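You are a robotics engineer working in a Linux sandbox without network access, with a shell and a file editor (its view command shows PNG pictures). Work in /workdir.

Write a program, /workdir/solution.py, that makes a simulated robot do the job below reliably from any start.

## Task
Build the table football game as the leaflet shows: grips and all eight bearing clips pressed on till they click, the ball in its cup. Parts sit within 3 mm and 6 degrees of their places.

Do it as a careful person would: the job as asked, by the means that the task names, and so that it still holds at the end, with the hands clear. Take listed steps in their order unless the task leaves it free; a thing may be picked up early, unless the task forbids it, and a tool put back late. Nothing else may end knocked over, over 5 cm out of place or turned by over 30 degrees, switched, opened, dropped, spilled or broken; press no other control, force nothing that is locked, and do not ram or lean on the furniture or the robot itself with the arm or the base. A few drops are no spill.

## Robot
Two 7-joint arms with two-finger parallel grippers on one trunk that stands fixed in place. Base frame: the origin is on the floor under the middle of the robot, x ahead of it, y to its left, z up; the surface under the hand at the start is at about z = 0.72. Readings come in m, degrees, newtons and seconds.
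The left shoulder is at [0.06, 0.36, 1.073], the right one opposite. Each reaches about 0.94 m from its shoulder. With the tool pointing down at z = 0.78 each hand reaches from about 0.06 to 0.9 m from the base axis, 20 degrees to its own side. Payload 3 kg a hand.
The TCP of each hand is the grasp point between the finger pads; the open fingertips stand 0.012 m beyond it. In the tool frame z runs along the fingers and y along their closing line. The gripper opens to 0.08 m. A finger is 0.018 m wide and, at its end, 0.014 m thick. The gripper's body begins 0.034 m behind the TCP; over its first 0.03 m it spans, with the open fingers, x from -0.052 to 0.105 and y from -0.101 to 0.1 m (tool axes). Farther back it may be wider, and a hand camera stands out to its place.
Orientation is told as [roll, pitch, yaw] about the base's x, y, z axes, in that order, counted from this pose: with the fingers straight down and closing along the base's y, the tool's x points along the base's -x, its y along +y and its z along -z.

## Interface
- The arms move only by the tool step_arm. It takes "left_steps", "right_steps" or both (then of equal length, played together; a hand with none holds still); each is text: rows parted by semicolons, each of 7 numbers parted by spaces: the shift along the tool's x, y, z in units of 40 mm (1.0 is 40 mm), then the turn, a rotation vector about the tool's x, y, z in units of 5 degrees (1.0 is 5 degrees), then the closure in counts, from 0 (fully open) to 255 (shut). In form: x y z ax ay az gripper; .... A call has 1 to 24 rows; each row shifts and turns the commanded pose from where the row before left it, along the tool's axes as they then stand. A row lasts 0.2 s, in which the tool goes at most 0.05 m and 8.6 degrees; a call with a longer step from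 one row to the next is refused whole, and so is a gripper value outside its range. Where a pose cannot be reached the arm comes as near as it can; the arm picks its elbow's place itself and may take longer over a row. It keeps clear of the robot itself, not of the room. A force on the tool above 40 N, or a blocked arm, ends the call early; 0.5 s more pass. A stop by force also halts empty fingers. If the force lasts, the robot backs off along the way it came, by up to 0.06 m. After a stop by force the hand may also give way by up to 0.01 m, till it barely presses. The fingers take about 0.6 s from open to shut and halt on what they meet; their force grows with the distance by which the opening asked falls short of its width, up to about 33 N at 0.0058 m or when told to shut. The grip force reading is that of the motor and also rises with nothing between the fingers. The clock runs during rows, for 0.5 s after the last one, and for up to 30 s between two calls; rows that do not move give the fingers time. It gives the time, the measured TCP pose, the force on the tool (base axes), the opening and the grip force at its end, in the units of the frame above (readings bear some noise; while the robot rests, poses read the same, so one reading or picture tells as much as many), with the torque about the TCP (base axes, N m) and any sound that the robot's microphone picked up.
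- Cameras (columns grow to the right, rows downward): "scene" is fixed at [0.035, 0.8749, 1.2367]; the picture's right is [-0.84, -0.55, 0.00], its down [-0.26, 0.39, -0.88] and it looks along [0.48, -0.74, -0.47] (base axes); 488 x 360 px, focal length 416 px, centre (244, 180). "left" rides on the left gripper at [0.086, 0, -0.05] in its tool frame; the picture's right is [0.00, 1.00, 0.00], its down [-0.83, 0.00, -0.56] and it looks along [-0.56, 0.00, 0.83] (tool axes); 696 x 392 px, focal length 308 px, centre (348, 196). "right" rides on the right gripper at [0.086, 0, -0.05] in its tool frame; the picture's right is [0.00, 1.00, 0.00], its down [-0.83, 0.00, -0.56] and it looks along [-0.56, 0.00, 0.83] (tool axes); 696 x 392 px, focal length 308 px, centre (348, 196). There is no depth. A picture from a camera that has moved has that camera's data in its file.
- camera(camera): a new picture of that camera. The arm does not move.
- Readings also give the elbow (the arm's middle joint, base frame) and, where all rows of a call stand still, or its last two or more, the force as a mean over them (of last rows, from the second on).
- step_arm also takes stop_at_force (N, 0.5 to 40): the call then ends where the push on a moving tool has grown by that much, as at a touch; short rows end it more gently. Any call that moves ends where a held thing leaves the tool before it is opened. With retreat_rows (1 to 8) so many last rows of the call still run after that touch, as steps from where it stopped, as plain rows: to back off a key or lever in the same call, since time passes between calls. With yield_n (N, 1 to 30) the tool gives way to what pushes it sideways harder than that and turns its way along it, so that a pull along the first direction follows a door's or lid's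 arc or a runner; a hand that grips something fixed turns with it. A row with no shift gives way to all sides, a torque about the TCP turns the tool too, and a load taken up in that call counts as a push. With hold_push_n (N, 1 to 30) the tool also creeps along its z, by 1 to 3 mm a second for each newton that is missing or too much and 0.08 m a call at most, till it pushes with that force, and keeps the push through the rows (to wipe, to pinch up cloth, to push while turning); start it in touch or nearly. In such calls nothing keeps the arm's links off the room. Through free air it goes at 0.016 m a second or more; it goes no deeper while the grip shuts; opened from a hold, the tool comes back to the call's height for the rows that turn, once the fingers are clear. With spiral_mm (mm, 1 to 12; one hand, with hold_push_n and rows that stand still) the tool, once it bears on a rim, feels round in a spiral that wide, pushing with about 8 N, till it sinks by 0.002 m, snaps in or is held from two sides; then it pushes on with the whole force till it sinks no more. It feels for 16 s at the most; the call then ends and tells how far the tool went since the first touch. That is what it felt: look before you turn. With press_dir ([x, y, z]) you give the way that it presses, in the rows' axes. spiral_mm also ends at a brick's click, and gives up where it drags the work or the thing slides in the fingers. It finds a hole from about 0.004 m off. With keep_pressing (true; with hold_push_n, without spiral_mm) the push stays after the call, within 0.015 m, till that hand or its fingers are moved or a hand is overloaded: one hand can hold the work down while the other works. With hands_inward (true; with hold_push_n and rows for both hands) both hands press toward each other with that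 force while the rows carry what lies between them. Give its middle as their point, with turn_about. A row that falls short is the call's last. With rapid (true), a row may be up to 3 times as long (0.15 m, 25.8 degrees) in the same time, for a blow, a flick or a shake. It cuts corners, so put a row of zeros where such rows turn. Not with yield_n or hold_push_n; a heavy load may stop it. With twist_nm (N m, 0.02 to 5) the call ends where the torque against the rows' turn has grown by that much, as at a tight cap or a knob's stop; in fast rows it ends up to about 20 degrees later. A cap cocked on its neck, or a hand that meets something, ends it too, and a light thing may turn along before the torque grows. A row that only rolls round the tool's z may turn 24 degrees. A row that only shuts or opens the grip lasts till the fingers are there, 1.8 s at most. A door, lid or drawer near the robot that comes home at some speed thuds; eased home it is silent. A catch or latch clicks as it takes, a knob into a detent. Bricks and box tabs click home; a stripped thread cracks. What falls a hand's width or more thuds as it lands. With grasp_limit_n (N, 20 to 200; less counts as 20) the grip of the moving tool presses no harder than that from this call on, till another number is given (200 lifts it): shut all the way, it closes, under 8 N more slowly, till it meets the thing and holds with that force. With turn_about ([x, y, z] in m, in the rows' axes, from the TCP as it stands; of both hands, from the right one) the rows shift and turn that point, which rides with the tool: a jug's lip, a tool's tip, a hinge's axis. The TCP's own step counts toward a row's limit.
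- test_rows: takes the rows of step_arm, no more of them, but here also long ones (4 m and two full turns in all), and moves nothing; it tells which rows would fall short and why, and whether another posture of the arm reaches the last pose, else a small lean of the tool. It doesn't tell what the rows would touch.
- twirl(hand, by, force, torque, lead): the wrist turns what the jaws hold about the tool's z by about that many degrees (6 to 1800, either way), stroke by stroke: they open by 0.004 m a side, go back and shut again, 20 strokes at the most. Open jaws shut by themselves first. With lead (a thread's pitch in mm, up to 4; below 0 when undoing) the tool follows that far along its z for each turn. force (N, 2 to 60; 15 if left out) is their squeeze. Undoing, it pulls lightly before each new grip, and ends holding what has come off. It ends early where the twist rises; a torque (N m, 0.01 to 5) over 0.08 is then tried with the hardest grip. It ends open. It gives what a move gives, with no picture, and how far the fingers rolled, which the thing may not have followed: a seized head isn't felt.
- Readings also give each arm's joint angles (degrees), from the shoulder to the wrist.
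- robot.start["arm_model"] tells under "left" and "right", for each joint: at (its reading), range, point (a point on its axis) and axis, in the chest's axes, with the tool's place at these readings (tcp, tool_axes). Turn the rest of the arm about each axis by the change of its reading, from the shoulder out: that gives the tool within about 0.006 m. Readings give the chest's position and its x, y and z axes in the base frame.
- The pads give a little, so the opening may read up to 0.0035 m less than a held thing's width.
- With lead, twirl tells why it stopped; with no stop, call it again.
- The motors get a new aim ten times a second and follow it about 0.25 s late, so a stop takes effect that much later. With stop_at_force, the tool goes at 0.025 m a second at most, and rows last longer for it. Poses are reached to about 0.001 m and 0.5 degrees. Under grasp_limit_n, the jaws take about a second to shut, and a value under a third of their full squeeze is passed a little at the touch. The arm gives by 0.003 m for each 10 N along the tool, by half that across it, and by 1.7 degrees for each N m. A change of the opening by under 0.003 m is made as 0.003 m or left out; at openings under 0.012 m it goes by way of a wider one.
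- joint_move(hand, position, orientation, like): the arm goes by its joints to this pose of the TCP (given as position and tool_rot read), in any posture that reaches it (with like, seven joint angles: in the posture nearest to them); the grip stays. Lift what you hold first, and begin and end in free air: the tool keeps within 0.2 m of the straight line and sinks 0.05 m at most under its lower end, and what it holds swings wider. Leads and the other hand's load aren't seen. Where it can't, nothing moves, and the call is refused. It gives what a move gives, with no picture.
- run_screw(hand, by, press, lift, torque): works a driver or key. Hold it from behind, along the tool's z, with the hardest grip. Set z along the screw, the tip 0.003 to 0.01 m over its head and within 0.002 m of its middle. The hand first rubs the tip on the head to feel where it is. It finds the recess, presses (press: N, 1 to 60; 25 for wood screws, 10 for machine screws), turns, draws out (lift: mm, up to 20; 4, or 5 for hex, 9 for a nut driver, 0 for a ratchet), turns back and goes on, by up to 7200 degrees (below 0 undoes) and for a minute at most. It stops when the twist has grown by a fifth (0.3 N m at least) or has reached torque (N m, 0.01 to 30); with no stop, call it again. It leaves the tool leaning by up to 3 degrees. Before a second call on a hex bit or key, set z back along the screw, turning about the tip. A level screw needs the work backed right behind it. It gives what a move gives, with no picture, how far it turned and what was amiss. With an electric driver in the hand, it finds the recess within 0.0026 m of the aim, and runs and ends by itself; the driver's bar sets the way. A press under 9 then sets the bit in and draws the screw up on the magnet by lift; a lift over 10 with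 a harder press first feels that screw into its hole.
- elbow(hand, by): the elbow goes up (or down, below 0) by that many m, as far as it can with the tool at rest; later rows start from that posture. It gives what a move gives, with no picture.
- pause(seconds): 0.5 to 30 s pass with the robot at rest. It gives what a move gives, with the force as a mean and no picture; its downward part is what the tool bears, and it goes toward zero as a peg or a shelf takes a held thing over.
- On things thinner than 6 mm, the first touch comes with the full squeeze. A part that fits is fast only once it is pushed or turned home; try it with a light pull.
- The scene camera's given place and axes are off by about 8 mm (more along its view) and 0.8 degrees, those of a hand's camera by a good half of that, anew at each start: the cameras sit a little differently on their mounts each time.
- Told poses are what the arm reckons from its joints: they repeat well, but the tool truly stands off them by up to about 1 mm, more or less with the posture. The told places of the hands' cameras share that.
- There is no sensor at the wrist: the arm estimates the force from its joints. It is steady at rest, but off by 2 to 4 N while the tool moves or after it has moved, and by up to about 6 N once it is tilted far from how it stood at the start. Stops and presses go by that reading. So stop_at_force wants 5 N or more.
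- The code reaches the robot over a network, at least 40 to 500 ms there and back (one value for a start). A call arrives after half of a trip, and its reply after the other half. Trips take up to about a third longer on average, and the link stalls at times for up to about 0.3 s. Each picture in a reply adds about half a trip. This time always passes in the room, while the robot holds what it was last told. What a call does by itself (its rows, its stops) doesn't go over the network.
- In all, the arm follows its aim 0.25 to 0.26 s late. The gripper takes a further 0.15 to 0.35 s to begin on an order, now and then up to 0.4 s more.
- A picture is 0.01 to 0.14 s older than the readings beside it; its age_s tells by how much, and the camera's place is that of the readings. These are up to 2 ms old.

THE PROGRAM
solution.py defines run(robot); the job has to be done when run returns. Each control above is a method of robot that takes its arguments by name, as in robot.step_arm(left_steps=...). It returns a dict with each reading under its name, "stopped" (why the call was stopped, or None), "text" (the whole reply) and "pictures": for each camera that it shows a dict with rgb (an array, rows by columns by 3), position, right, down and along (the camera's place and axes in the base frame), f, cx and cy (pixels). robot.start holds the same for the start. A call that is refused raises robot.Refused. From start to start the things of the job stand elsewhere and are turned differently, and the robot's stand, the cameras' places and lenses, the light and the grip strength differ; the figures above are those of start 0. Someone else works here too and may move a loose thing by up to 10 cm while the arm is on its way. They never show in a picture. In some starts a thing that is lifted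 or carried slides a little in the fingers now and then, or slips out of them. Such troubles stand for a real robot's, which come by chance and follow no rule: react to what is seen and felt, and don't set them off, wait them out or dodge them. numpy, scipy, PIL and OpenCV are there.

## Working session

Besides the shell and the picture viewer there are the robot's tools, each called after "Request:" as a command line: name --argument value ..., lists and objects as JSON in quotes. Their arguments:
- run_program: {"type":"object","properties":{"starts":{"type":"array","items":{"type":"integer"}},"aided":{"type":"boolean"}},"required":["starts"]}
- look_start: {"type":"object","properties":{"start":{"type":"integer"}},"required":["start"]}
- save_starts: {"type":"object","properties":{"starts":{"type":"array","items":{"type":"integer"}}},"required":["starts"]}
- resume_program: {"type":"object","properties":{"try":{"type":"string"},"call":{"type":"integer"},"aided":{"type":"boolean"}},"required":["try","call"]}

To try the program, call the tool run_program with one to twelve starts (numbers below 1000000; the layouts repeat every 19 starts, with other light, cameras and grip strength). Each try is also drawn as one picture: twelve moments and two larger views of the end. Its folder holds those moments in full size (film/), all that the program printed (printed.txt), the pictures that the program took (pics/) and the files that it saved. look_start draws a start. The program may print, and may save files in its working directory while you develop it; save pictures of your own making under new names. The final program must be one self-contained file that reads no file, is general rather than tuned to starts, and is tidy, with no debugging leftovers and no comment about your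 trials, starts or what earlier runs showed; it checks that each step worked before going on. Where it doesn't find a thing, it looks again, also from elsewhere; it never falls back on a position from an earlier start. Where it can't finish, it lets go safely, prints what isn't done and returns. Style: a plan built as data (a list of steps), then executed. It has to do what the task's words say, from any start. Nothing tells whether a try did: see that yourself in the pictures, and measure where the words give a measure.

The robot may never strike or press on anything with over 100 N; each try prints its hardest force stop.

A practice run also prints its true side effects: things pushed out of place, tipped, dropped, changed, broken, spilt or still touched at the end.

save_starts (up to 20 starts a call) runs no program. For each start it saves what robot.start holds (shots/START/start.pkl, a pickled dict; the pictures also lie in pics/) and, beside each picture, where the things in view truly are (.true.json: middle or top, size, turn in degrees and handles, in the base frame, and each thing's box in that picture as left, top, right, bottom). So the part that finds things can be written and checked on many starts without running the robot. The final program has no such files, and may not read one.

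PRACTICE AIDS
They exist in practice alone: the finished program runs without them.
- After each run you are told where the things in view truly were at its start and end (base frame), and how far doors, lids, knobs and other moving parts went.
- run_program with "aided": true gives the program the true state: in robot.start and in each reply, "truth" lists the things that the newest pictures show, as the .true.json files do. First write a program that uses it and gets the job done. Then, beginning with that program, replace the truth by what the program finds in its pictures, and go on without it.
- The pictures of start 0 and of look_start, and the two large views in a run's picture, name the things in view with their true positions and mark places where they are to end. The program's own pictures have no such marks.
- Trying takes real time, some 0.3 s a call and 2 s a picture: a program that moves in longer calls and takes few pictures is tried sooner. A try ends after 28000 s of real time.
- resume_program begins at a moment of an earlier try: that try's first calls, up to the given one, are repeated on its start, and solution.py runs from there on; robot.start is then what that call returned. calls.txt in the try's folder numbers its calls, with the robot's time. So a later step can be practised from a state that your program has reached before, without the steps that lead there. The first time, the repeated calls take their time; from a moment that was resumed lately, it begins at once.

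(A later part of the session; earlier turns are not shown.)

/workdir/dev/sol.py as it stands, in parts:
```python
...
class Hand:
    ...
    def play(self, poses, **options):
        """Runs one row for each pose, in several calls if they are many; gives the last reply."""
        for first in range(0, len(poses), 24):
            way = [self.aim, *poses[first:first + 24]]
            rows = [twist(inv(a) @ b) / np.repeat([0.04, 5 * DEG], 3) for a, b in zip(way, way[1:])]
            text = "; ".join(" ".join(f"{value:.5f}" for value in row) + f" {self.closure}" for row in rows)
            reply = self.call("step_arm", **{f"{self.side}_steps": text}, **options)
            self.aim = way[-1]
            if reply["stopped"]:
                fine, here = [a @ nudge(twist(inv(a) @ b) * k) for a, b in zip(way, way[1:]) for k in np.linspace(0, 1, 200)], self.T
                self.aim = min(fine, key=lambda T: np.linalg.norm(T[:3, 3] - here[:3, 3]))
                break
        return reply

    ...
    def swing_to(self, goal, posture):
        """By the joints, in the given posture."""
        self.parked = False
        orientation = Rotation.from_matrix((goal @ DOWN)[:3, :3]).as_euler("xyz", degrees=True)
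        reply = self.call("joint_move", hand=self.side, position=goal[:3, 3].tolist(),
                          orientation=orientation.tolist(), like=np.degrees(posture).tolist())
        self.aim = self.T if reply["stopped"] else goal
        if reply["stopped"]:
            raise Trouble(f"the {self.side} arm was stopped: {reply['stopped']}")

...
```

Request:
run_program --starts '[136,137,138,139,140,141,142,143,144,145,146,147]' --aided true

```text
start 136: the program ran to its end; ended at 1390 s after 905 calls; force stops 0; side effects: none; picture: runs/028_start136/film.png
truly, at the start (base frame, m): table football frame middle [0.583, -0.048, 0.763], turned -96.0 degrees; keeper rod middle [0.64, -0.438, 0.763], turned 90.0 degrees; striker rod middle [0.7, -0.438, 0.763], turned -90.0 degrees; red goal middle [0.477, -0.498, 0.744], turned 109.0 degrees; striker rod middle [0.64, 0.258, 0.763], turned 90.0 degrees; keeper rod middle [0.7, 0.258, 0.763], turned -90.0 degrees; blue goal middle [0.568, 0.13, 0.744], turned -12.0 degrees; game ball middle [0.424, 0.195, 0.73], turned -159.0 degrees; rod grip middle [0.461, -0.275, 0.73], turned 140.0 degrees; rod grip middle [0.524, -0.406, 0.73], turned 132.0 degrees; bearing clip middle [0.546, -0.26, 0.729], turned 42.0 degrees; bearing clip middle [0.506, -0.308, 0.729], turned -12.0 degrees; bearing clip middle [0.386, -0.351, 0.729], turned -89.0 degrees; bearing clip middle [0.542, -0.204, 0.729], turned -84.0 degrees; rod grip middle [0.6, 0.263, 0.73], turned -45.0 degrees; bearing clip middle [0.768, 0.238, 0.729], turned 144.0 degrees
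truly, at the end (base frame, m): table football frame middle [0.581, -0.088, 0.763], turned -96.0 degrees; keeper rod middle [0.479, -0.095, 0.771], turned -6.0 degrees; striker rod middle [0.612, -0.109, 0.771], turned 172.0 degrees; red goal middle [0.43, -0.075, 0.757], turned 84.0 degrees; striker rod middle [0.548, -0.076, 0.771], turned 176.0 degrees; keeper rod middle [0.681, -0.089, 0.771], turned 174.0 degrees; blue goal middle [0.731, -0.106, 0.757], turned -96.0 degrees; game ball middle [0.589, -0.001, 0.811], turned -78.0 degrees; rod grip middle [0.465, -0.233, 0.782], turned -6.0 degrees; rod grip middle [0.598, -0.247, 0.782], turned -6.0 degrees; bearing clip middle [0.537, -0.178, 0.796], turned 84.0 degrees; bearing clip middle [0.689, -0.011, 0.796], turned -96.0 degrees; bearing clip middle [0.605, -0.185, 0.796], turned -96.0 degrees; bearing clip middle [0.471, -0.172, 0.796], turned 84.0 degrees; rod grip middle [0.562, 0.063, 0.782], turned -6.0 degrees; rod grip middle [0.696, 0.049, 0.782], turned -6.0 degrees
make room: the fingers did not shut on the grip as they should
press clip on the blue striker rod at the cup's wall: TEST DROP clip
built
calls 905 t 1390 cpu 166 real 1634

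start 137: the program ran to its end; ended at 1116 s after 658 calls; force stops 0; side effects: none; picture: runs/028_start137/film.png
truly, at the start (base frame, m): table football frame middle [0.562, -0.001, 0.763], turned -93.0 degrees; keeper rod middle [0.59, -0.338, 0.763], turned 90.0 degrees; striker rod middle [0.65, -0.338, 0.763], turned -90.0 degrees; red goal middle [0.516, -0.179, 0.744], turned 121.0 degrees; striker rod middle [0.59, 0.358, 0.763], turned 90.0 degrees; keeper rod middle [0.65, 0.358, 0.763], turned -90.0 degrees; blue goal middle [0.339, 0.157, 0.744], turned 24.0 degrees; game ball middle [0.796, 0.303, 0.73], turned 152.0 degrees; rod grip middle [0.445, -0.253, 0.73], turned 114.0 degrees; rod grip middle [0.54, -0.31, 0.73], turned 167.0 degrees; bearing clip middle [0.398, -0.467, 0.729], turned -18.0 degrees; bearing clip middle [0.373, -0.192, 0.729], turned 159.0 degrees; bearing clip middle [0.358, -0.303, 0.729], turned 77.0 degrees; bearing clip middle [0.395, -0.345, 0.729], turned -116.0 degrees; rod grip middle [0.485, 0.298, 0.73], turned -50.0 degrees; rod grip middle [0.401, 0.313, 0.73], turned -3.0 degrees
truly, at the end (base frame, m): table football frame middle [0.564, -0.001, 0.763], turned -92.0 degrees; keeper rod middle [0.461, -0.011, 0.771], turned 177.0 degrees; striker rod middle [0.597, -0.019, 0.771], turned 88.0 degrees; red goal middle [0.412, 0.003, 0.757], turned 87.0 degrees; striker rod middle [0.531, 0.01, 0.771], turned -2.0 degrees; keeper rod middle [0.664, 0.004, 0.771], turned 177.0 degrees; blue goal middle [0.716, -0.011, 0.757], turned -92.0 degrees; game ball middle [0.796, 0.303, 0.73], turned 152.0 degrees; rod grip middle [0.457, -0.15, 0.782], turned 177.0 degrees; rod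 grip middle [0.467, -0.109, 0.73], turned 179.0 degrees; bearing clip middle [0.594, -0.096, 0.796], turned 88.0 degrees; bearing clip middle [0.602, 0.085, 0.796], turned 88.0 degrees; bearing clip middle [0.46, -0.091, 0.796], turned 88.0 degrees; bearing clip middle [0.526, -0.093, 0.796], turned -92.0 degrees; rod grip middle [0.485, 0.298, 0.73], turned -50.0 degrees; rod grip middle [0.401, 0.313, 0.73], turned -3.0 degrees
make room: the right arm was stopped: stopped (right hand): the held thing left the tool; the commanded pose is now the measured one
press red grip on the red striker rod: TEST DROP grip
press red grip on the red striker rod: there is no room to take the grip
press red grip on the red striker rod: there is no room to take the grip
press red grip on the red striker rod: there is no room to take the grip
press red grip on the red striker rod: there is no room to take the grip
press red grip on the red striker rod: there is no room to take the grip
GAVE UP at 18 press red grip on the red striker rod
calls 658 t 1116 cpu 154 real 1434

start 138: the program ran to its end; ended at 6194 s after 3108 calls; force stops 0; side effects: none; picture: runs/028_start138/film.png
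truly, at the start (base frame, m): table football frame middle [0.552, -0.037, 0.763], turned -88.0 degrees; keeper rod middle [0.59, -0.388, 0.763], turned 90.0 degrees; striker rod middle [0.65, -0.388, 0.763], turned -90.0 degrees; red goal middle [0.467, -0.23, 0.744], turned 116.0 degrees; striker rod middle [0.59, 0.308, 0.763], turned 90.0 degrees; keeper rod middle [0.65, 0.308, 0.763], turned -90.0 degrees; blue goal middle [0.385, 0.413, 0.744], turned 12.0 degrees; game ball middle [0.442, 0.175, 0.73], turned 157.0 degrees; rod grip middle [0.449, -0.381, 0.73], turned 156.0 degrees; rod grip middle [0.405, -0.378, 0.73], turned 137.0 degrees; bearing clip middle [0.699, -0.256, 0.729], turned 142.0 degrees; bearing clip middle [0.717, -0.174, 0.729], turned 75.0 degrees; bearing clip middle [0.507, -0.425, 0.729], turned 86.0 degrees; bearing clip middle [0.495, -0.338, 0.729], turned 92.0 degrees; rod grip middle [0.495, 0.244, 0.73], turned -42.0 degrees; rod grip middle [0.544, 0.255, 0.73], turned -31.0 degrees
truly, at the end (base frame, m): table football frame middle [0.551, -0.073, 0.763], turned -87.0 degrees; keeper rod middle [0.452, -0.095, 0.771], turned 3.0 degrees; striker rod middle [0.586, -0.089, 0.771], turned -177.0 degrees; red goal middle [0.4, -0.084, 0.757], turned 93.0 degrees; striker rod middle [0.516, -0.067, 0.771], turned -176.0 degrees; keeper rod middle [0.651, -0.059, 0.771], turned -177.0 degrees; blue goal middle [0.703, -0.069, 0.757], turned -87.0 degrees; game ball middle [0.546, 0.014, 0.811], turned 164.0 degrees; rod grip middle [0.459, -0.234, 0.782], turned 3.0 degrees; rod grip middle [0.593, -0.228, 0.782], turned 5.0 degrees; bearing clip middle [0.456, -0.172, 0.796], turned 93.0 degrees; bearing clip middle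 [0.581, 0.016, 0.796], turned 93.0 degrees; bearing clip middle [0.59, -0.165, 0.796], turned -87.0 degrees; bearing clip middle [0.522, -0.169, 0.796], turned 93.0 degrees; rod grip middle [0.509, 0.072, 0.782], turned 2.0 degrees; rod grip middle [0.644, 0.08, 0.782], turned -177.0 degrees
lower red goal: the fingers did not shut on the goal as they should
press clip on the blue striker rod at the cup's wall: TEST DROP clip
press clip on the blue keeper rod at the wall without the cup: there is no room to take the clip
press clip on the blue keeper rod at the wall without the cup: no clip is to be seen
press clip on the blue keeper rod at the wall without the cup: no clip is to be seen
press clip on the blue keeper rod at the wall without the cup: no clip is to be seen
built
calls 3108 t 6194 cpu 2000 real 9384

start 139: the program ran to its end; ended at 1278 s after 840 calls; force stops 0; side effects: none; picture: runs/028_start139/film.png
truly, at the start (base frame, m): table football frame middle [0.597, 0.072, 0.763], turned -90.0 degrees; keeper rod middle [0.69, -0.288, 0.763], turned 90.0 degrees; striker rod middle [0.75, -0.288, 0.763], turned -90.0 degrees; red goal middle [0.779, -0.083, 0.744], turned 61.0 degrees; striker rod middle [0.69, 0.408, 0.763], turned 90.0 degrees; keeper rod middle [0.75, 0.408, 0.763], turned -90.0 degrees; blue goal middle [0.533, 0.225, 0.744], turned -81.0 degrees; game ball middle [0.584, 0.506, 0.73], turned 5.0 degrees; rod grip middle [0.639, -0.119, 0.73], turned -173.0 degrees; rod grip middle [0.463, -0.232, 0.73], turned 122.0 degrees; bearing clip middle [0.581, -0.185, 0.729], turned 48.0 degrees; bearing clip middle [0.493, -0.068, 0.729], turned -70.0 degrees; bearing clip middle [0.6, -0.396, 0.729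], turned 167.0 degrees; bearing clip middle [0.523, -0.419, 0.729], turned -49.0 degrees; rod grip middle [0.616, 0.348, 0.73], turned -16.0 degrees; rod grip middle [0.547, 0.37, 0.73], turned -23.0 degrees
truly, at the end (base frame, m): table football frame middle [0.597, 0.072, 0.763], turned -91.0 degrees; keeper rod middle [0.497, 0.058, 0.771], turned 0.0 degrees; striker rod middle [0.631, 0.057, 0.771], turned 179.0 degrees; red goal middle [0.445, 0.071, 0.757], turned 89.0 degrees; striker rod middle [0.564, 0.083, 0.771], turned -179.0 degrees; keeper rod middle [0.698, 0.082, 0.771], turned 179.0 degrees; blue goal middle [0.75, 0.067, 0.757], turned -90.0 degrees; game ball middle [0.598, 0.159, 0.811], turned -134.0 degrees; rod grip middle [0.63, -0.082, 0.782], turned 0.0 degrees; rod grip middle [0.495, -0.081, 0.782], turned 0.0 degrees; bearing clip middle [0.632, 0.16, 0.796], turned -90.0 degrees; bearing clip middle [0.496, -0.021, 0.796], turned 89.0 degrees; bearing clip middle [0.562, -0.022, 0.796], turned 89.0 degrees; bearing clip middle [0.63, -0.022, 0.796], turned -90.0 degrees; rod grip middle [0.565, 0.222, 0.782], turned -178.0 degrees; rod grip middle [0.699, 0.221, 0.782], turned -1.0 degrees
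press clip on the red keeper rod at the cup's wall: the fingers did not shut on the clip as they should
press blue grip on the blue keeper rod: TEST DROP grip
built
calls 840 t 1278 cpu 127 real 1782

start 140: the program ran to its end; ended at 1688 s after 987 calls; force stops 0; side effects: none; picture: runs/028_start140/film.png
truly, at the start (base frame, m): table football frame middle [0.62, 0.063, 0.763], turned -90.0 degrees; keeper rod middle [0.69, -0.288, 0.763], turned 90.0 degrees; striker rod middle [0.75, -0.288, 0.763], turned -90.0 degrees; red goal middle [0.548, -0.154, 0.744], turned 155.0 degrees; striker rod middle [0.69, 0.408, 0.763], turned 90.0 degrees; keeper rod middle [0.75, 0.408, 0.763], turned -90.0 degrees; blue goal middle [0.606, 0.28, 0.744], turned -41.0 degrees; game ball middle [0.518, 0.298, 0.73], turned -121.0 degrees; rod grip middle [0.613, -0.252, 0.73], turned 128.0 degrees; rod grip middle [0.526, -0.295, 0.73], turned 174.0 degrees; bearing clip middle [0.583, -0.074, 0.729], turned -14.0 degrees; bearing clip middle [0.48, -0.226, 0.729], turned 143.0 degrees; bearing clip middle [0.455, -0.28, 0.729], turned -124.0 degrees; bearing clip middle [0.64, -0.405, 0.729], turned 48.0 degrees; rod grip middle [0.527, 0.395, 0.73], turned -45.0 degrees; rod grip middle [0.466, 0.368, 0.73], turned -32.0 degrees
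truly, at the end (base frame, m): table football frame middle [0.622, 0.104, 0.763], turned -91.0 degrees; keeper rod middle [0.522, 0.088, 0.771], turned 179.0 degrees; striker rod middle [0.656, 0.088, 0.771], turned 179.0 degrees; red goal middle [0.47, 0.102, 0.757], turned 89.0 degrees; striker rod middle [0.589, 0.114, 0.771], turned -180.0 degrees; keeper rod middle [0.722, 0.113, 0.771], turned 179.0 degrees; blue goal middle [0.774, 0.099, 0.757], turned -91.0 degrees; game ball middle [0.622, 0.191, 0.811], turned -75.0 degrees; rod grip middle [0.52, -0.051, 0.782], turned -1.0 degrees; rod grip middle [0.655, -0.051, 0.782], turned 179.0 degrees; bearing clip middle [0.721, 0.008, 0.796], turned -91.0 degrees; bearing clip middle [0.723, 0.19, 0.796], turned -91.0 degrees; bearing clip middle [0.521, 0.01, 0.796], turned -91.0 degrees; bearing clip middle [0.587, 0.01, 0.796], turned 89.0 degrees; rod grip middle [0.59, 0.253, 0.782], turned -1.0 degrees; rod grip middle [0.724, 0.252, 0.782], turned -105.0 degrees
make room: the fingers did not shut on the clip as they should
press clip on the blue keeper rod at the cup's wall: TEST DROP clip
built
calls 987 t 1688 cpu 184 real 2308

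start 141: the program ran to its end; ended at 1711 s after 1050 calls; force stops 0; side effects: none; picture: runs/028_start141/film.png
truly, at the start (base frame, m): table football frame middle [0.667, 0.011, 0.763], turned -90.0 degrees; keeper rod middle [0.69, -0.338, 0.763], turned 90.0 degrees; striker rod middle [0.75, -0.338, 0.763], turned -90.0 degrees; red goal middle [0.69, -0.138, 0.744], turned 29.0 degrees; striker rod middle [0.69, 0.358, 0.763], turned 90.0 degrees; keeper rod middle [0.75, 0.358, 0.763], turned -90.0 degrees; blue goal middle [0.551, 0.211, 0.744], turned -21.0 degrees; game ball middle [0.488, 0.512, 0.73], turned -177.0 degrees; rod grip middle [0.564, -0.307, 0.73], turned 110.0 degrees; rod grip middle [0.631, -0.289, 0.73], turned 145.0 degrees; bearing clip middle [0.534, -0.391, 0.729], turned -68.0 degrees; bearing clip middle [0.483, -0.441, 0.729], turned -45.0 degrees; bearing clip middle [0.827, -0.156, 0.729], turned -49.0 degrees; bearing clip middle [0.577, -0.127, 0.729], turned 31.0 degrees; rod grip middle [0.605, 0.294, 0.73], turned -34.0 degrees; rod grip middle [0.578, 0.413, 0.73], turned 0.0 degrees
truly, at the end (base frame, m): table football frame middle [0.646, 0.034, 0.763], turned -91.0 degrees; keeper rod middle [0.543, 0.02, 0.771], turned 179.0 degrees; striker rod middle [0.679, 0.019, 0.771], turned -1.0 degrees; red goal middle [0.493, 0.033, 0.757], turned 89.0 degrees; striker rod middle [0.612, 0.045, 0.771], turned 179.0 degrees; keeper rod middle [0.746, 0.043, 0.771], turned 179.0 degrees; blue goal middle [0.797, 0.028, 0.757], turned -91.0 degrees; game ball middle [0.647, 0.123, 0.811], turned -46.0 degrees; rod grip middle [0.544, -0.119, 0.782], turned 179.0 degrees; rod grip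 middle [0.677, -0.12, 0.782], turned 179.0 degrees; bearing clip middle [0.61, -0.059, 0.796], turned -91.0 degrees; bearing clip middle [0.678, -0.06, 0.796], turned -91.0 degrees; bearing clip middle [0.744, -0.061, 0.796], turned 89.0 degrees; bearing clip middle [0.544, -0.058, 0.796], turned 89.0 degrees; rod grip middle [0.614, 0.184, 0.782], turned -1.0 degrees; rod grip middle [0.748, 0.182, 0.782], turned 179.0 degrees
make room: the fingers did not shut on the clip as they should
make room: the fingers did not shut on the clip as they should
lower blue goal: the fingers did not shut on the goal as they should
press clip on the red striker rod at the wall without the cup: TEST DROP clip
press clip on the red striker rod at the wall without the cup: there is no clear way for the right hand
built
calls 1050 t 1711 cpu 286 real 2381

start 142: the program ran to its end; ended at 1781 s after 1036 calls; force stops 0; side effects: none; picture: runs/028_start142/film.png
truly, at the start (base frame, m): table football frame middle [0.673, 0.038, 0.763], turned -96.0 degrees; keeper rod middle [0.74, -0.288, 0.763], turned 90.0 degrees; striker rod middle [0.8, -0.288, 0.763], turned -90.0 degrees; red goal middle [0.576, -0.157, 0.744], turned -144.0 degrees; striker rod middle [0.74, 0.408, 0.763], turned 90.0 degrees; keeper rod middle [0.8, 0.408, 0.763], turned -90.0 degrees; blue goal middle [0.594, 0.358, 0.744], turned -108.0 degrees; game ball middle [0.785, 0.218, 0.73], turned 99.0 degrees; rod grip middle [0.653, -0.223, 0.73], turned 154.0 degrees; rod grip middle [0.607, -0.306, 0.73], turned 141.0 degrees; bearing clip middle [0.491, -0.257, 0.729], turned -133.0 degrees; bearing clip middle [0.503, -0.115, 0.729], turned 132.0 degrees; bearing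 clip middle [0.651, -0.373, 0.729], turned -117.0 degrees; bearing clip middle [0.735, -0.118, 0.729], turned -140.0 degrees; rod grip middle [0.646, 0.249, 0.73], turned -36.0 degrees; rod grip middle [0.686, 0.403, 0.73], turned -16.0 degrees
truly, at the end (base frame, m): table football frame middle [0.7, 0.072, 0.763], turned -100.0 degrees; keeper rod middle [0.596, 0.075, 0.771], turned 170.0 degrees; striker rod middle [0.731, 0.052, 0.771], turned -9.0 degrees; red goal middle [0.549, 0.096, 0.757], turned 80.0 degrees; striker rod middle [0.669, 0.089, 0.771], turned -16.0 degrees; keeper rod middle [0.8, 0.064, 0.771], turned -10.0 degrees; blue goal middle [0.849, 0.041, 0.757], turned -100.0 degrees; game ball middle [0.716, 0.158, 0.811], turned 9.0 degrees; rod grip middle [0.706, -0.084, 0.782], turned 170.0 degrees; rod grip middle [0.574, -0.062, 0.782], turned 162.0 degrees; bearing clip middle [0.584, -0.003, 0.796], turned -100.0 degrees; bearing clip middle [0.682, 0.164, 0.796], turned -100.0 degrees; bearing clip middle [0.716, -0.027, 0.796], turned 79.0 degrees; bearing clip middle [0.649, -0.015, 0.796], turned 80.0 degrees; rod grip middle [0.694, 0.226, 0.782], turned 170.0 degrees; rod grip middle [0.825, 0.201, 0.782], turned 170.0 degrees
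press red grip on the red keeper rod: TEST DROP grip
press red grip on the red striker rod: the left hand has met something
built
calls 1036 t 1780 cpu 176 real 2119

start 143: the program ran to its end; ended at 2498 s after 1229 calls; force stops 0; side effects: none; picture: runs/028_start143/film.png
truly, at the start (base frame, m): table football frame middle [0.548, -0.055, 0.763], turned -86.0 degrees; keeper rod middle [0.59, -0.388, 0.763], turned 90.0 degrees; striker rod middle [0.65, -0.388, 0.763], turned -90.0 degrees; red goal middle [0.438, -0.254, 0.744], turned 177.0 degrees; striker rod middle [0.59, 0.308, 0.763], turned 90.0 degrees; keeper rod middle [0.65, 0.308, 0.763], turned -90.0 degrees; blue goal middle [0.738, 0.201, 0.744], turned -160.0 degrees; game ball middle [0.382, 0.149, 0.73], turned -84.0 degrees; rod grip middle [0.522, -0.345, 0.73], turned 146.0 degrees; rod grip middle [0.438, -0.327, 0.73], turned 168.0 degrees; bearing clip middle [0.331, -0.138, 0.729], turned -55.0 degrees; bearing clip middle [0.466, -0.204, 0.729], turned 7.0 degrees; bearing clip middle [0.33, -0.208, 0.729], turned 119.0 degrees; bearing clip middle [0.398, -0.449, 0.729], turned 52.0 degrees; rod grip middle [0.479, 0.26, 0.73], turned -44.0 degrees; rod grip middle [0.495, 0.367, 0.73], turned -34.0 degrees
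truly, at the end (base frame, m): table football frame middle [0.548, -0.055, 0.763], turned -86.0 degrees; keeper rod middle [0.452, -0.077, 0.771], turned 4.0 degrees; striker rod middle [0.583, -0.069, 0.771], turned 4.0 degrees; red goal middle [0.397, -0.068, 0.757], turned 93.0 degrees; striker rod middle [0.513, -0.048, 0.771], turned -176.0 degrees; keeper rod middle [0.644, -0.039, 0.771], turned -176.0 degrees; blue goal middle [0.701, -0.049, 0.757], turned -87.0 degrees; game ball middle [0.382, 0.149, 0.73], turned -84.0 degrees; rod grip middle [0.522, -0.345, 0.73], turned 146.0 degrees; rod grip middle [0.438, -0.327, 0.73], turned 168.0 degrees; bearing clip middle [0.643, 0.039, 0.796], turned 94.0 degrees; bearing clip middle [0.426, -0.187, 0.729], turned -98.0 degrees; bearing clip middle [0.455, -0.155, 0.796], turned 94.0 degrees; bearing clip middle [0.521, -0.151, 0.796], turned 94.0 degrees; rod grip middle [0.479, 0.26, 0.73], turned -44.0 degrees; rod grip middle [0.495, 0.367, 0.73], turned -34.0 degrees
press clip on the blue striker rod at the wall without the cup: TEST DROP clip
press clip on the blue keeper rod at the wall without the cup: no clip is to be seen
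press clip on the blue keeper rod at the wall without the cup: there is no room to take the clip
press clip on the blue keeper rod at the wall without the cup: there is no room to take the clip
press clip on the blue keeper rod at the wall without the cup: there is no room to take the clip
press clip on the blue keeper rod at the wall without the cup: there is no room to take the clip
press clip on the blue keeper rod at the wall without the cup: there is no room to take the clip
GAVE UP at 16 press clip on the blue keeper rod at the wall without the cup
calls 1229 t 2498 cpu 690 real 3762

start 144: the program ran to its end; ended at 4288 s after 2069 calls; force stops 0; side effects: none; picture: runs/028_start144/film.png
truly, at the start (base frame, m): table football frame middle [0.598, -0.045, 0.763], turned 88.0 degrees; keeper rod middle [0.69, -0.388, 0.763], turned 90.0 degrees; striker rod middle [0.75, -0.388, 0.763], turned -90.0 degrees; red goal middle [0.543, -0.463, 0.744], turned 114.0 degrees; striker rod middle [0.69, 0.308, 0.763], turned 90.0 degrees; keeper rod middle [0.75, 0.308, 0.763], turned -90.0 degrees; blue goal middle [0.52, 0.277, 0.744], turned -106.0 degrees; game ball middle [0.635, 0.149, 0.73], turned -104.0 degrees; rod grip middle [0.6, -0.286, 0.73], turned 120.0 degrees; rod grip middle [0.609, -0.435, 0.73], turned 118.0 degrees; bearing clip middle [0.468, -0.325, 0.729], turned 91.0 degrees; bearing clip middle [0.522, -0.292, 0.729], turned 142.0 degrees; bearing clip middle [0.468, -0.234, 0.729], turned 54.0 degrees; bearing clip middle [0.631, -0.218, 0.729], turned -132.0 degrees; rod grip middle [0.595, 0.214, 0.73], turned -38.0 degrees; rod grip middle [0.599, 0.331, 0.73], turned -19.0 degrees
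truly, at the end (base frame, m): table football frame middle [0.6, -0.006, 0.763], turned 88.0 degrees; keeper rod middle [0.7, 0.006, 0.771], turned 178.0 degrees; striker rod middle [0.567, 0.012, 0.771], turned -2.0 degrees; red goal middle [0.751, -0.008, 0.757], turned -92.0 degrees; striker rod middle [0.633, -0.018, 0.771], turned 178.0 degrees; keeper rod middle [0.499, -0.012, 0.771], turned -2.0 degrees; blue goal middle [0.448, 0.003, 0.757], turned 88.0 degrees; game ball middle [0.597, -0.093, 0.811], turned -105.0 degrees; rod grip middle [0.706, 0.145, 0.782], turned 178.0 degrees; rod grip middle [0.572, 0.151, 0.782], turned -2.0 degrees; bearing clip middle [0.562, -0.092, 0.796], turned -92.0 degrees; bearing clip middle [0.696, -0.097, 0.796], turned 88.0 degrees; bearing clip middle [0.503, 0.092, 0.796], turned -92.0 degrees; bearing clip middle [0.63, -0.095, 0.796], turned 88.0 degrees; rod grip middle [0.494, -0.151, 0.782], turned -2.0 degrees; rod grip middle [0.628, -0.157, 0.782], turned 178.0 degrees
press clip on the blue keeper rod at the cup's wall: TEST DROP clip
press clip on the blue keeper rod at the wall without the cup: no clip is to be seen
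press clip on the blue keeper rod at the wall without the cup: no clip is to be seen
built
calls 2069 t 4288 cpu 919 real 3989

start 145: the program ran to its end; ended at 1111 s after 587 calls; force stops 0; side effects: none; picture: runs/028_start145/film.png
truly, at the start (base frame, m): table football frame middle [0.447, 0.027, 0.763], turned 89.0 degrees; keeper rod middle [0.54, -0.338, 0.763], turned 90.0 degrees; striker rod middle [0.6, -0.338, 0.763], turned -90.0 degrees; red goal middle [0.66, -0.024, 0.744], turned 97.0 degrees; striker rod middle [0.54, 0.358, 0.763], turned 90.0 degrees; keeper rod middle [0.6, 0.358, 0.763], turned -90.0 degrees; blue goal middle [0.309, 0.296, 0.744], turned -79.0 degrees; rod grip middle [0.32, -0.273, 0.73], turned 131.0 degrees; rod grip middle [0.488, -0.315, 0.73], turned 174.0 degrees; bearing clip middle [0.534, -0.137, 0.729], turned -58.0 degrees; bearing clip middle [0.43, -0.122, 0.729], turned -153.0 degrees; bearing clip middle [0.371, -0.14, 0.729], turned 70.0 degrees; bearing clip middle [0.355, -0.358, 0.729], turned -97.0 degrees; rod grip middle [0.452, 0.321, 0.73], turned -13.0 degrees; rod grip middle [0.46, 0.455, 0.73], turned -50.0 degrees; bearing clip middle [0.35, 0.477, 0.729], turned 11.0 degrees
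truly, at the end (base frame, m): table football frame middle [0.447, -0.013, 0.763], turned 89.0 degrees; keeper rod middle [0.548, 0.001, 0.771], turned 179.0 degrees; striker rod middle [0.414, 0.004, 0.771], turned 89.0 degrees; red goal middle [0.6, -0.013, 0.757], turned -91.0 degrees; striker rod middle [0.481, -0.022, 0.771], turned -1.0 degrees; keeper rod middle [0.347, -0.02, 0.771], turned 179.0 degrees; blue goal middle [0.295, -0.008, 0.757], turned 89.0 degrees; game ball middle [0.401, 0.46, 0.73], turned 48.0 degrees; rod grip middle [0.32, -0.273, 0.73], turned 131.0 degrees; rod grip middle [0.488, -0.315, 0.73], turned 174.0 degrees; bearing clip middle [0.48, -0.102, 0.796], turned -91.0 degrees; bearing clip middle [0.546, -0.103, 0.796], turned -91.0 degrees; bearing clip middle [0.412, -0.1, 0.796], turned -91.0 degrees; bearing clip middle [0.415, 0.082, 0.796], turned -91.0 degrees; rod grip middle [0.452, 0.321, 0.73], turned -13.0 degrees; rod grip middle [0.4, 0.28, 0.73], turned 137.0 degrees
press clip on the blue keeper rod at the cup's wall: the fingers did not shut on the clip as they should
press clip on the blue striker rod at the wall without the cup: TEST DROP clip
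press clip on the blue keeper rod at the wall without the cup: there is no room to take the clip
press clip on the blue keeper rod at the wall without the cup: there is no room to take the clip
press clip on the blue keeper rod at the wall without the cup: there is no room to take the clip
press clip on the blue keeper rod at the wall without the cup: there is no room to take the clip
press clip on the blue keeper rod at the wall without the cup: there is no room to take the clip
press clip on the blue keeper rod at the wall without the cup: there is no room to take the clip
GAVE UP at 16 press clip on the blue keeper rod at the wall without the cup
calls 587 t 1110 cpu 161 real 1318

start 146: the program ran to its end; ended at 2265 s after 1251 calls; force stops 0; side effects: none; picture: runs/028_start146/film.png
truly, at the start (base frame, m): table football frame middle [0.639, 0.001, 0.763], turned -87.0 degrees; keeper rod middle [0.69, -0.338, 0.763], turned 90.0 degrees; striker rod middle [0.75, -0.338, 0.763], turned -90.0 degrees; red goal middle [0.821, -0.154, 0.744], turned 100.0 degrees; striker rod middle [0.69, 0.358, 0.763], turned 90.0 degrees; keeper rod middle [0.75, 0.358, 0.763], turned -90.0 degrees; blue goal middle [0.678, 0.165, 0.744], turned 161.0 degrees; game ball middle [0.59, 0.485, 0.73], turned -80.0 degrees; rod grip middle [0.561, -0.239, 0.73], turned 172.0 degrees; rod grip middle [0.62, -0.36, 0.73], turned 159.0 degrees; bearing clip middle [0.568, -0.147, 0.729], turned 164.0 degrees; bearing clip middle [0.731, -0.154, 0.729], turned 84.0 degrees; bearing clip middle [0.426, -0.252, 0.729], turned 16.0 degrees; bearing clip middle [0.457, -0.15, 0.729], turned -129.0 degrees; rod grip middle [0.569, 0.331, 0.73],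 turned -66.0 degrees; rod grip middle [0.502, 0.306, 0.73], turned -41.0 degrees
truly, at the end (base frame, m): table football frame middle [0.608, -0.003, 0.763], turned -82.0 degrees; keeper rod middle [0.508, -0.034, 0.771], turned -172.0 degrees; striker rod middle [0.643, -0.016, 0.771], turned -174.0 degrees; red goal middle [0.458, -0.027, 0.757], turned 98.0 degrees; striker rod middle [0.573, 0.001, 0.771], turned -162.0 degrees; keeper rod middle [0.705, 0.021, 0.771], turned 8.0 degrees; blue goal middle [0.759, 0.015, 0.757], turned -82.0 degrees; game ball middle [0.596, 0.083, 0.811], turned -161.0 degrees; rod grip middle [0.53, -0.171, 0.782], turned -172.0 degrees; rod grip middle [0.662, -0.153, 0.782], turned -178.0 degrees; bearing clip middle [0.654, -0.092, 0.796], turned -82.0 degrees; bearing clip middle [0.72, -0.083, 0.796], turned 98.0 degrees; bearing clip middle [0.587, -0.101, 0.796], turned -82.0 degrees; rod grip middle [0.686, 0.158, 0.782], turned 8.0 degrees; rod grip middle [0.553, 0.139, 0.782], turned 7.0 degrees; bearing clip middle [0.629, 0.088, 0.796], turned 98.0 degrees
press clip on the blue keeper rod at the wall without the cup: the right arm was stopped: stopped (right hand): the held thing left the tool; the commanded pose is now the measured one
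press blue grip on the blue striker rod: TEST DROP grip
built
calls 1251 t 2265 cpu 230 real 2708

start 147: the program ran to its end; ended at 968 s after 587 calls; force stops 1, the hardest at 40 N; side effects: none; picture: runs/028_start147/film.png
truly, at the start (base frame, m): table football frame middle [0.606, -0.079, 0.763], turned -91.0 degrees; keeper rod middle [0.69, -0.438, 0.763], turned 90.0 degrees; striker rod middle [0.75, -0.438, 0.763], turned -90.0 degrees; red goal middle [0.739, -0.236, 0.744], turned 3.0 degrees; striker rod middle [0.69, 0.258, 0.763], turned 90.0 degrees; keeper rod middle [0.75, 0.258, 0.763], turned -90.0 degrees; blue goal middle [0.549, 0.093, 0.744], turned 164.0 degrees; game ball middle [0.458, 0.189, 0.73], turned -148.0 degrees; rod grip middle [0.601, -0.396, 0.73], turned 177.0 degrees; rod grip middle [0.527, -0.513, 0.73], turned 122.0 degrees; bearing clip middle [0.818, -0.266, 0.729], turned 90.0 degrees; bearing clip middle [0.484, -0.277, 0.729], turned -170.0 degrees; bearing clip middle [0.652, -0.256, 0.729], turned -72.0 degrees; bearing clip middle [0.58, -0.458, 0.729], turned 142.0 degrees; rod grip middle [0.625, 0.216, 0.73], turned -47.0 degrees; rod grip middle [0.569, 0.176, 0.73], turned -44.0 degrees
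truly, at the end (base frame, m): table football frame middle [0.606, -0.073, 0.763], turned -91.0 degrees; keeper rod middle [0.503, -0.088, 0.771], turned 180.0 degrees; striker rod middle [0.64, -0.089, 0.771], turned 179.0 degrees; red goal middle [0.455, -0.076, 0.757], turned 90.0 degrees; striker rod middle [0.573, -0.063, 0.771], turned 0.0 degrees; keeper rod middle [0.705, -0.065, 0.771], turned 179.0 degrees; blue goal middle [0.758, -0.078, 0.757], turned -91.0 degrees; game ball middle [0.458, 0.189, 0.73], turned -148.0 degrees; rod grip middle [0.601, -0.396, 0.73], turned 177.0 degrees; rod grip middle [0.527, -0.513, 0.73], turned 122.0 degrees; bearing clip middle [0.641, 0.014, 0.796], turned -91.0 degrees; bearing clip middle [0.506, -0.166, 0.796], turned 90.0 degrees; bearing clip middle [0.572, -0.167, 0.796], turned -91.0 degrees; bearing clip middle [0.812, -0.202, 0.729], turned -58.0 degrees; rod grip middle [0.625, 0.216, 0.73], turned -47.0 degrees; rod grip middle [0.568, 0.223, 0.73], turned -44.0 degrees
make room: the fingers did not shut on the clip as they should
lower blue goal: the right hand fell short by 1 mm (stopped in row 3 (right hand): the held thing left the tool; the commanded pose is now the measured one)
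press clip on the blue striker rod at the wall without the cup: TEST DROP clip
press clip on the blue keeper rod at the wall without the cup: there is no room to take the clip
press clip on the blue keeper rod at the wall without the cup: there is no room to take the clip
press clip on the blue keeper rod at the wall without the cup: there is no room to take the clip
press clip on the blue keeper rod at the wall without the cup: there is no room to take the clip
press clip on the blue keeper rod at the wall without the cup: there is no room to take the clip
press clip on the blue keeper rod at the wall without the cup: there is no room to take the clip
GAVE UP at 16 press clip on the blue keeper rod at the wall without the cup
calls 587 t 968 cpu 157 real 1380
```

```bash
cd /workdir; grep -n "passed its limit" runs/028_start147/trace.txt | head -2 | cut -c1-60; n=$(grep -n "passed its limit" runs/028_start147/trace.txt | head -1 | cut -d: -f1); sed -n "$((n-14)),$((n+8))p" runs/028_start147/trace.txt | sed 's/step_arm/s/; s/joint_move/J/; s/, /,/g' | cut -c1-210; for s in 137 143 145 147; do echo == $s; awk '/TEST DROP/{f=1} f' runs/028_start$s/trace.txt | grep -E "# (take|TROUBLE|examined|set down|gone|make way|drawn)|STEP" | cut -c1-200 | head -24; done
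```

```text
739:549 step_arm {'stop_at_force': 20} t887.0 r p[605.5, -16
   @ state 538
   ## STEP 16 press clip on the blue keeper rod at the wall without the cup cpu108 real1164
   # make way ('clip','') [0.8119,-0.2025,0.729] [(8,'frame'),(61,'frame'),(1,'frame')]
539 s  t869.4 l p[638.9,-174.6,869.4] r[-0.2,-0.2,-0.4] F[0.4,1.3,-1.1] w30.4 
540 J  t873.0 l p[399.4,540.1,1040.1] r[0.2,0.0,0.1] F[0.0,0.7,1.0] w30.4 
541 s  t874.2 l p[399.8,539.9,1040.2] r[0.2,0.0,0.1] F[-0.3,0.6,0.9] w30.4 
542 J  t877.0 r p[605.1,-176.9,902.9] r[-0.1,-0.1,-0.4] F[0.9,-0.8,0.5] w30.4 
543 s  t879.5 r p[605.1,-175.1,902.9] r[-0.1,-0.1,-0.4] F[1.7,-0.7,0.1] w80.1 
544 camera right
   # frame 0.95 751 [0.02,0.0,0.19,-1.72,0.88,0.98]
545 J  t881.1 r p[605.7,-174.7,869.6] r[-0.1,-0.1,-0.4] F[0.5,-1.4,2.0] w80.1 
546 s  t882.5 r p[605.4,-175.5,826.7] r[-0.1,0.1,-0.5] F[0.6,-0.4,1.0] w27.6 
547 s {'stop_at_force': 8} t884.4 r p[605.6,-175.0,793.2] r[-0.1,0.1,-0.4] F[1.1,-0.1,2.0] w27.6 
548 s  t885.6 r p[605.7,-175.1,793.1] r[-0.1,0.1,-0.3] F[0.9,0.0,2.0] w11.9 
549 s {'stop_at_force': 20} t887.0 r p[605.5,-167.7,793.3] r[0.0,0.0,-0.5] F[-0.2,-0.2,1.0] w11.9 stopped in row 4 (right hand): the force on the tool passed its limit at 40 N (the readings are from after the s
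550 s  t888.3 r p[606.3,-168.1,793.2] r[0.0,0.0,-0.5] F[0.6,-0.6,1.1] w28.0  stops so far=1,the hardest at 40 N
551 s  t889.9 r p[606.0,-167.8,903.7] r[0.0,0.0,-0.5] F[0.0,0.1,0.7] w28.0  stops so far=1,the hardest at 40 N
   # drawn frame [0.45,7.44]
552 camera right
   # frame 0.95 793 [-0.66,0.54,0.13,-1.37,0.3,-4.74]
   # make way ('clip','') [0.8119,-0.2025,0.729] []
   # TROUBLE press clip on the blue keeper rod at the wall without the cup there is no room to take the clip
553 s  t893.6 r p[606.0,-167.8,903.5] r[0.0,0.0,-0.5] F[0.0,0.1,0.6] w36.0  stops so far=1,the hardest at 40 N
== 137
   # TROUBLE press red grip on the red striker rod TEST DROP grip
   # examined ('grip', 'red') [0.467, -0.1091, 0.73] 0 4 -> [0.4674, -0.1089, 0.73] 0 0.856 78.6616 | rod grip true[-0.4, -0.1, 0.0] tilt90 h20
   # make way ('grip', 'red') [0.4674, -0.1089, 0.73] [(0, 'frame')]
   # TROUBLE press red grip on the red striker rod there is no room to take the grip
   # make way ('grip', 'red') [0.4682, -0.1098, 0.73] [(0, 'frame')]
   # TROUBLE press red grip on the red striker rod there is no room to take the grip
   # make way ('grip', 'red') [0.4682, -0.1098, 0.73] [(0, 'frame')]
   # TROUBLE press red grip on the red striker rod there is no room to take the grip
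   # make way ('grip', 'red') [0.4682, -0.1098, 0.73] [(0, 'frame')]
   # TROUBLE press red grip on the red striker rod there is no room to take the grip
   # gone clip [0.7372, -0.0742, 0.72] 0.0443
   # make way ('grip', 'red') [0.4683, -0.1099, 0.73] [(0, 'frame')]
   # TROUBLE press red grip on the red striker rod there is no room to take the grip
== 143
   # TROUBLE press clip on the blue striker rod at the wall without the cup TEST DROP clip
   # examined ('clip', '') [0.4254, -0.1861, 0.729] 0 2 ->
   # examined ('clip', '') [0.6625, -0.1608, 0.729] 0 4 ->
   # examined ('clip', '') [0.5259, -0.355, 0.7205] 3 4 ->
   # examined ('grip', 'red') [0.5224, -0.3447, 0.73] 0 4 -> [0.5222, -0.345, 0.73] 0 0.9807 64.255 | rod grip true[-0.2, -0.0, 0.0] tilt90 h20
   # examined ('clip', '') [0.4267, -0.1868, 0.729] 0 2 ->
   # examined ('clip', '') [0.4266, -0.1869, 0.729] 0 2 ->
   # examined ('clip', '') [0.8004, -0.1999, 0.7876] 0 1 ->
   # examined ('clip', '') [0.4041, 0.0265, 0.7289] 3 4 ->
   # examined ('clip', '') [0.7897, 0.0157, 0.771] 3 1 ->
   # examined ('clip', '') [0.4795, 0.3641, 0.729] 0 4 ->
   # examined ('clip', '') [0.7918, 0.0356, 0.7741] 2 1 ->
   # examined ('clip', '') [0.4128, 0.4384, 0.7466] 3 4 ->
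   # examined ('clip', '') [0.3988, 0.3815, 0.7235] 3 4 ->
   # examined ('grip', 'blue') [0.4943, 0.3672, 0.73] 0 4 -> [0.4949, 0.3674, 0.73] 0 0.7875 218.3789 | rod grip true[0.1, -0.4, 0.0] tilt90 h20
   # take right  clip [0.3974, -0.4493, 0.72] grasp [-0.52, 0.0, 17.38] 0.4 0.0
   ## STEP 15 press clip on the red striker rod at the wall without the cup cpu286 real2007
   # take left  clip [0.4319, 0.4517, 0.72] grasp [-0.62, 0.0, 17.61] 0.48 0.0
   ## STEP 16 press clip on the blue keeper rod at the wall without the cup cpu288 real2067
   # examined ('clip', '') [0.7188, -0.0888, 0.7712] 1 4 ->
   # examined ('clip', '') [0.4239, -0.1825, 0.729] 0 2 ->
   # examined ('clip', '') [0.7121, -0.1091, 0.8044] 1 4 ->
   # examined ('clip', '') [0.6475, 0.0183, 0.8147] 5 4 ->
   # examined ('clip', '') [0.426, -0.1856, 0.729] 0 2 ->
== 145
   # TROUBLE press clip on the blue striker rod at the wall without the cup TEST DROP clip
   # gone clip [0.7031, -0.0396, 0.72] 0.3251
   # examined ('clip', '') [0.4503, 0.2098, 0.7281] 5 4 -> [0.4497, 0.2097, 0.729] 5 0.9003 312.6223 | bearing clip true[0.3, -0.7, 0.0] tilt180 h18
   # take left  clip [0.3497, 0.477, 0.72] grasp [0.62, 0.0, 17.61] 0.48 0.0
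   ## STEP 15 press clip on the red striker rod at the wall without the cup cpu97 real1011
   # take right  clip [0.3551, -0.3579, 0.72] grasp [0.62, 0.0, 17.61] 0.48 0.0
   ## STEP 16 press clip on the blue keeper rod at the wall without the cup cpu98 real1058
   # make way ('clip', '') [0.4497, 0.2097, 0.729] [(169, 'frame'), (4, 'frame'), (0, 'frame'), (200, 'frame'), (196, 'frame'), (68, 'rack'), (12, 'rack')]
   # drawn frame [0.19, -41.74]
   # make way ('clip', '') [0.4497, 0.2097, 0.729] [(200, 'rack'), (198, 'rack')]
   # drawn rack [-0.5574, 0.1559]
   # make way ('clip', '') [0.4497, 0.2097, 0.729] []
   # TROUBLE press clip on the blue keeper rod at the wall without the cup there is no room to take the clip
   # make way ('clip', '') [0.4496, 0.2102, 0.729] []
   # TROUBLE press clip on the blue keeper rod at the wall without the cup there is no room to take the clip
   # make way ('clip', '') [0.4493, 0.2101, 0.729] []
   # TROUBLE press clip on the blue keeper rod at the wall without the cup there is no room to take the clip
   # make way ('clip', '') [0.4495, 0.2095, 0.729] []
   # TROUBLE press clip on the blue keeper rod at the wall without the cup there is no room to take the clip
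   # make way ('clip', '') [0.4499, 0.21, 0.729] []
   # TROUBLE press clip on the blue keeper rod at the wall without the cup there is no room to take the clip
   # make way ('clip', '') [0.4494, 0.2103, 0.729] []
   # TROUBLE press clip on the blue keeper rod at the wall without the cup there is no room to take the clip
== 147
   # TROUBLE press clip on the blue striker rod at the wall without the cup TEST DROP clip
   # examined ('clip', '') [0.8082, -0.2051, 0.733] 3 4 -> [0.8119, -0.2025, 0.729] 5 0.9328 374.3817 | bearing clip true[0.1, 0.5, 0.0] tilt180 h18
   # take right  clip [0.5102, -0.4197, 0.72] grasp [-0.0, 0.0, 16.0] 0.0 0.0
   ## STEP 15 press clip on the red striker rod at the wall without the cup cpu106 real1101
   # take left  clip [0.4595, 0.3589, 0.72] grasp [-0.0, 0.0, 16.0] 0.0 0.0
   ## STEP 16 press clip on the blue keeper rod at the wall without the cup cpu108 real1164
   # make way ('clip', '') [0.8119, -0.2025, 0.729] [(8, 'frame'), (61, 'frame'), (1, 'frame')]
   # drawn frame [0.45, 7.44]
   # make way ('clip', '') [0.8119, -0.2025, 0.729] []
   # TROUBLE press clip on the blue keeper rod at the wall without the cup there is no room to take the clip
   # make way ('clip', '') [0.8116, -0.2029, 0.729] []
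   # TROUBLE press clip on the blue keeper rod at the wall without the cup there is no room to take the clip
   # make way ('clip', '') [0.8116, -0.2029, 0.729] []
   # TROUBLE press clip on the blue keeper rod at the wall without the cup there is no room to take the clip
   # make way ('clip', '') [0.8116, -0.2029, 0.729] []
   # TROUBLE press clip on the blue keeper rod at the wall without the cup there is no room to take the clip
   # make way ('clip', '') [0.8116, -0.2029, 0.729] []
   # TROUBLE press clip on the blue keeper rod at the wall without the cup there is no room to take the clip
   # make way ('clip', '') [0.8116, -0.2029, 0.729] []
   # TROUBLE press clip on the blue keeper rod at the wall without the cup there is no room to take the clip
```

```bash
cd /workdir; for f in runs/028*/trace.txt; do grep -B4 "# drawn" $f | grep -E "force': 20|drawn" | sed 's/step_arm/s/; s/, /,/g' | cut -c1-150 | sed "s|^|${f:14:3} |"; grep -B8 "# drawn" $f | grep "force': 8" | sed 's/step_arm/s/; s/, /,/g' | cut -c1-100| sed "s|^|${f:14:3} from |"; done; awk '/STEP 16/{f=1} f' runs/028_start143/trace.txt | grep -E "# (take|TROUBLE|examined.*0\.42|set down|gone|make way|drawn|noted .)" | cut -c1-170 | head -20;  grep -B3 "examined ('clip', '') \[0.42" runs/028_start143/trace.txt | grep -E "alike|fallen" | head
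```

```text
136 480 s {'stop_at_force': 20} t772.9 r p[572.1,-181.5,793.1] r[0.0,0.1,-5.6] F[0.3,3.3,1.4] w11.9 
136    # drawn frame [-0.14,-42.45]
136 from 478 s {'stop_at_force': 8} t768.9 r p[573.3,-141.1,793.4] r[-0.2,-0.2,-5.8] F[1.6,-0.1,0.5] w28.1 
138 2615 s {'stop_at_force': 20} t5448.7 r p[554.2,-172.1,792.6] r[0.0,0.2,2.2] F[-1.4,2.2,-1.9] w12.0 
138    # drawn frame [0.11,-41.85]
138 from 2613 s {'stop_at_force': 8} t5444.7 r p[554.0,-131.5,792.7] r[-0.2,0.3,2.0] F[1.0,-2.4,-2.7] w27.6 
140 551 s {'stop_at_force': 20} t956.2 r p[621.5,11.8,793.3] r[0.0,0.0,0.0] F[1.4,-3.4,-0.6] w11.9 
140    # drawn frame [-0.3,41.5]
140 from 549 s {'stop_at_force': 8} t951.9 r p[621.6,-28.5,792.9] r[-0.1,0.1,0.2] F[0.9,-0.4,0.1] w27.7 
141 658 s {'stop_at_force': 20} t1170.2 r p[641.8,-59.8,792.9] r[-0.1,0.1,-0.3] F[3.6,-3.5,0.5] w11.9 
141    # drawn frame [-30.03,29.79]
141 from 656 s {'stop_at_force': 8} t1166.3 r p[670.3,-85.5,792.7] r[0.0,0.2,0.5] F[1.6,0.5,-0.8] w28.0 
142 627 s {'stop_at_force': 20} t1073.3 r p[693.7,-26.4,792.9] r[-0.1,0.3,-6.5] F[-0.8,-4.2,1.9] w12.2 
142    # drawn frame [30.36,29.67]
142 from 625 s {'stop_at_force': 8} t1069.1 r p[664.2,-54.9,793.1] r[-0.2,0.1,-7.0] F[1.0,-1.4,0.6] w28.1 
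144 1551 s {'stop_at_force': 20} t3401.3 l p[601.5,90.1,792.8] r[0.0,-0.1,-1.7] F[1.6,-5.1,-0.2] w12.0 
144    # drawn frame [0.32,41.31]
144 from 1549 s {'stop_at_force': 8} t3396.9 l p[601.8,50.5,793.1] r[0.1,-0.1,-1.5] F[3.9,1.5,0.7] w27.7 
145 538 s {'stop_at_force': 20} t996.1 l p[449.0,80.8,791.3] r[0.0,0.1,-1.0] F[-0.5,2.2,0.8] w12.1 
145    # drawn frame [0.19,-41.74]
145 549 s {'stop_at_force': 20} t1018.9 l p[570.0,256.7,773.8] r[-0.1,-0.3,-0.1] F[2.1,-2.4,1.2] w10.1 stopped in row 4 (left hand): the force on the tool
145    # drawn rack [-0.5574,0.1559]
145 from 536 s {'stop_at_force': 8} t991.8 l p[449.4,121.8,792.7] r[0.0,0.0,-1.0] F[-0.4,-0.6,1.2] w28.1 
145 from 547 s {'stop_at_force': 8} t1015.9 l p[570.2,257.7,773.7] r[-0.2,-0.1,-0.2] F[0.0,-1.5,1.3] w25.4 
146 1042 s {'stop_at_force': 20} t1920.1 r p[616.2,-121.5,793.5] r[0.0,-0.1,2.1] F[2.9,3.8,1.0] w12.0 
146    # drawn frame [-29.61,-29.86]
146 from 1040 s {'stop_at_force': 8} t1915.7 r p[645.4,-92.5,793.5] r[-0.3,-0.1,2.6] F[0.3,-0.4,3.0] w28.3 
147 549 s {'stop_at_force': 20} t887.0 r p[605.5,-167.7,793.3] r[0.0,0.0,-0.5] F[-0.2,-0.2,1.0] w11.9 stopped in row 4 (right hand): the force on the tool
147    # drawn frame [0.45,7.44]
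147 from 547 s {'stop_at_force': 8} t884.4 r p[605.6,-175.0,793.2] r[-0.1,0.1,-0.4] F[1.1,-0.1,2.0] w27.6 
   # examined ('clip', '') [0.4239, -0.1825, 0.729] 0 2 ->
   # examined ('clip', '') [0.426, -0.1856, 0.729] 0 2 ->
   # noted clip:0.50@275,-144(no)
   # noted clip:0.75@169,-462(no)
   # noted clip:0.61@665,-160(no)
   # noted clip:0.57@426,-186(no)
   # examined ('clip', '') [0.4245, -0.1859, 0.729] 0 2 ->
   # noted clip:0.58@391,383(no)
   # noted clip:0.51@199,190(no)
   # noted clip:0.71@425,-185(no)
   # examined ('clip', '') [0.426, -0.1854, 0.729] 0 2 ->
   # examined ('clip', '') [0.426, -0.1855, 0.729] 0 2 ->
   # noted clip:0.63@268,-252(no)
   # noted clip:0.70@293,-155(no)
   # noted clip:0.52@277,-185(no)
   # noted clip:0.69@292,91(no)
   # noted clip:0.64@426,-186(no)
   # noted clip:0.64@600,-774(no)
   # examined ('clip', '') [0.4283, 0.2861, 0.8007] 2 4 ->
   # noted clip:0.62@297,16(no)
   # fallen options [0.69] 1
   # alike [(0, 0.69, 778), (1, 0.68, 738), (5, 0.66, 687), (2, 0.66, 702)]
   # fallen options [0.65] 1
   # alike [(0, 0.65, 723), (1, 0.64, 669), (5, 0.65, 683), (2, 0.68, 740)]
   # fallen options [0.7] 1
   # alike [(0, 0.7, 792), (1, 0.72, 805), (5, 0.66, 698), (2, 0.64, 706)]
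   # fallen options [0.39, 0.39, 0.37, 0.28, 0.28] 5
   # fallen options [0.62] 1
   # alike [(0, 0.62, 668), (1, 0.62, 668), (5, 0.62, 632), (2, 0.63, 676)]
   # fallen options [0.7] 1
```

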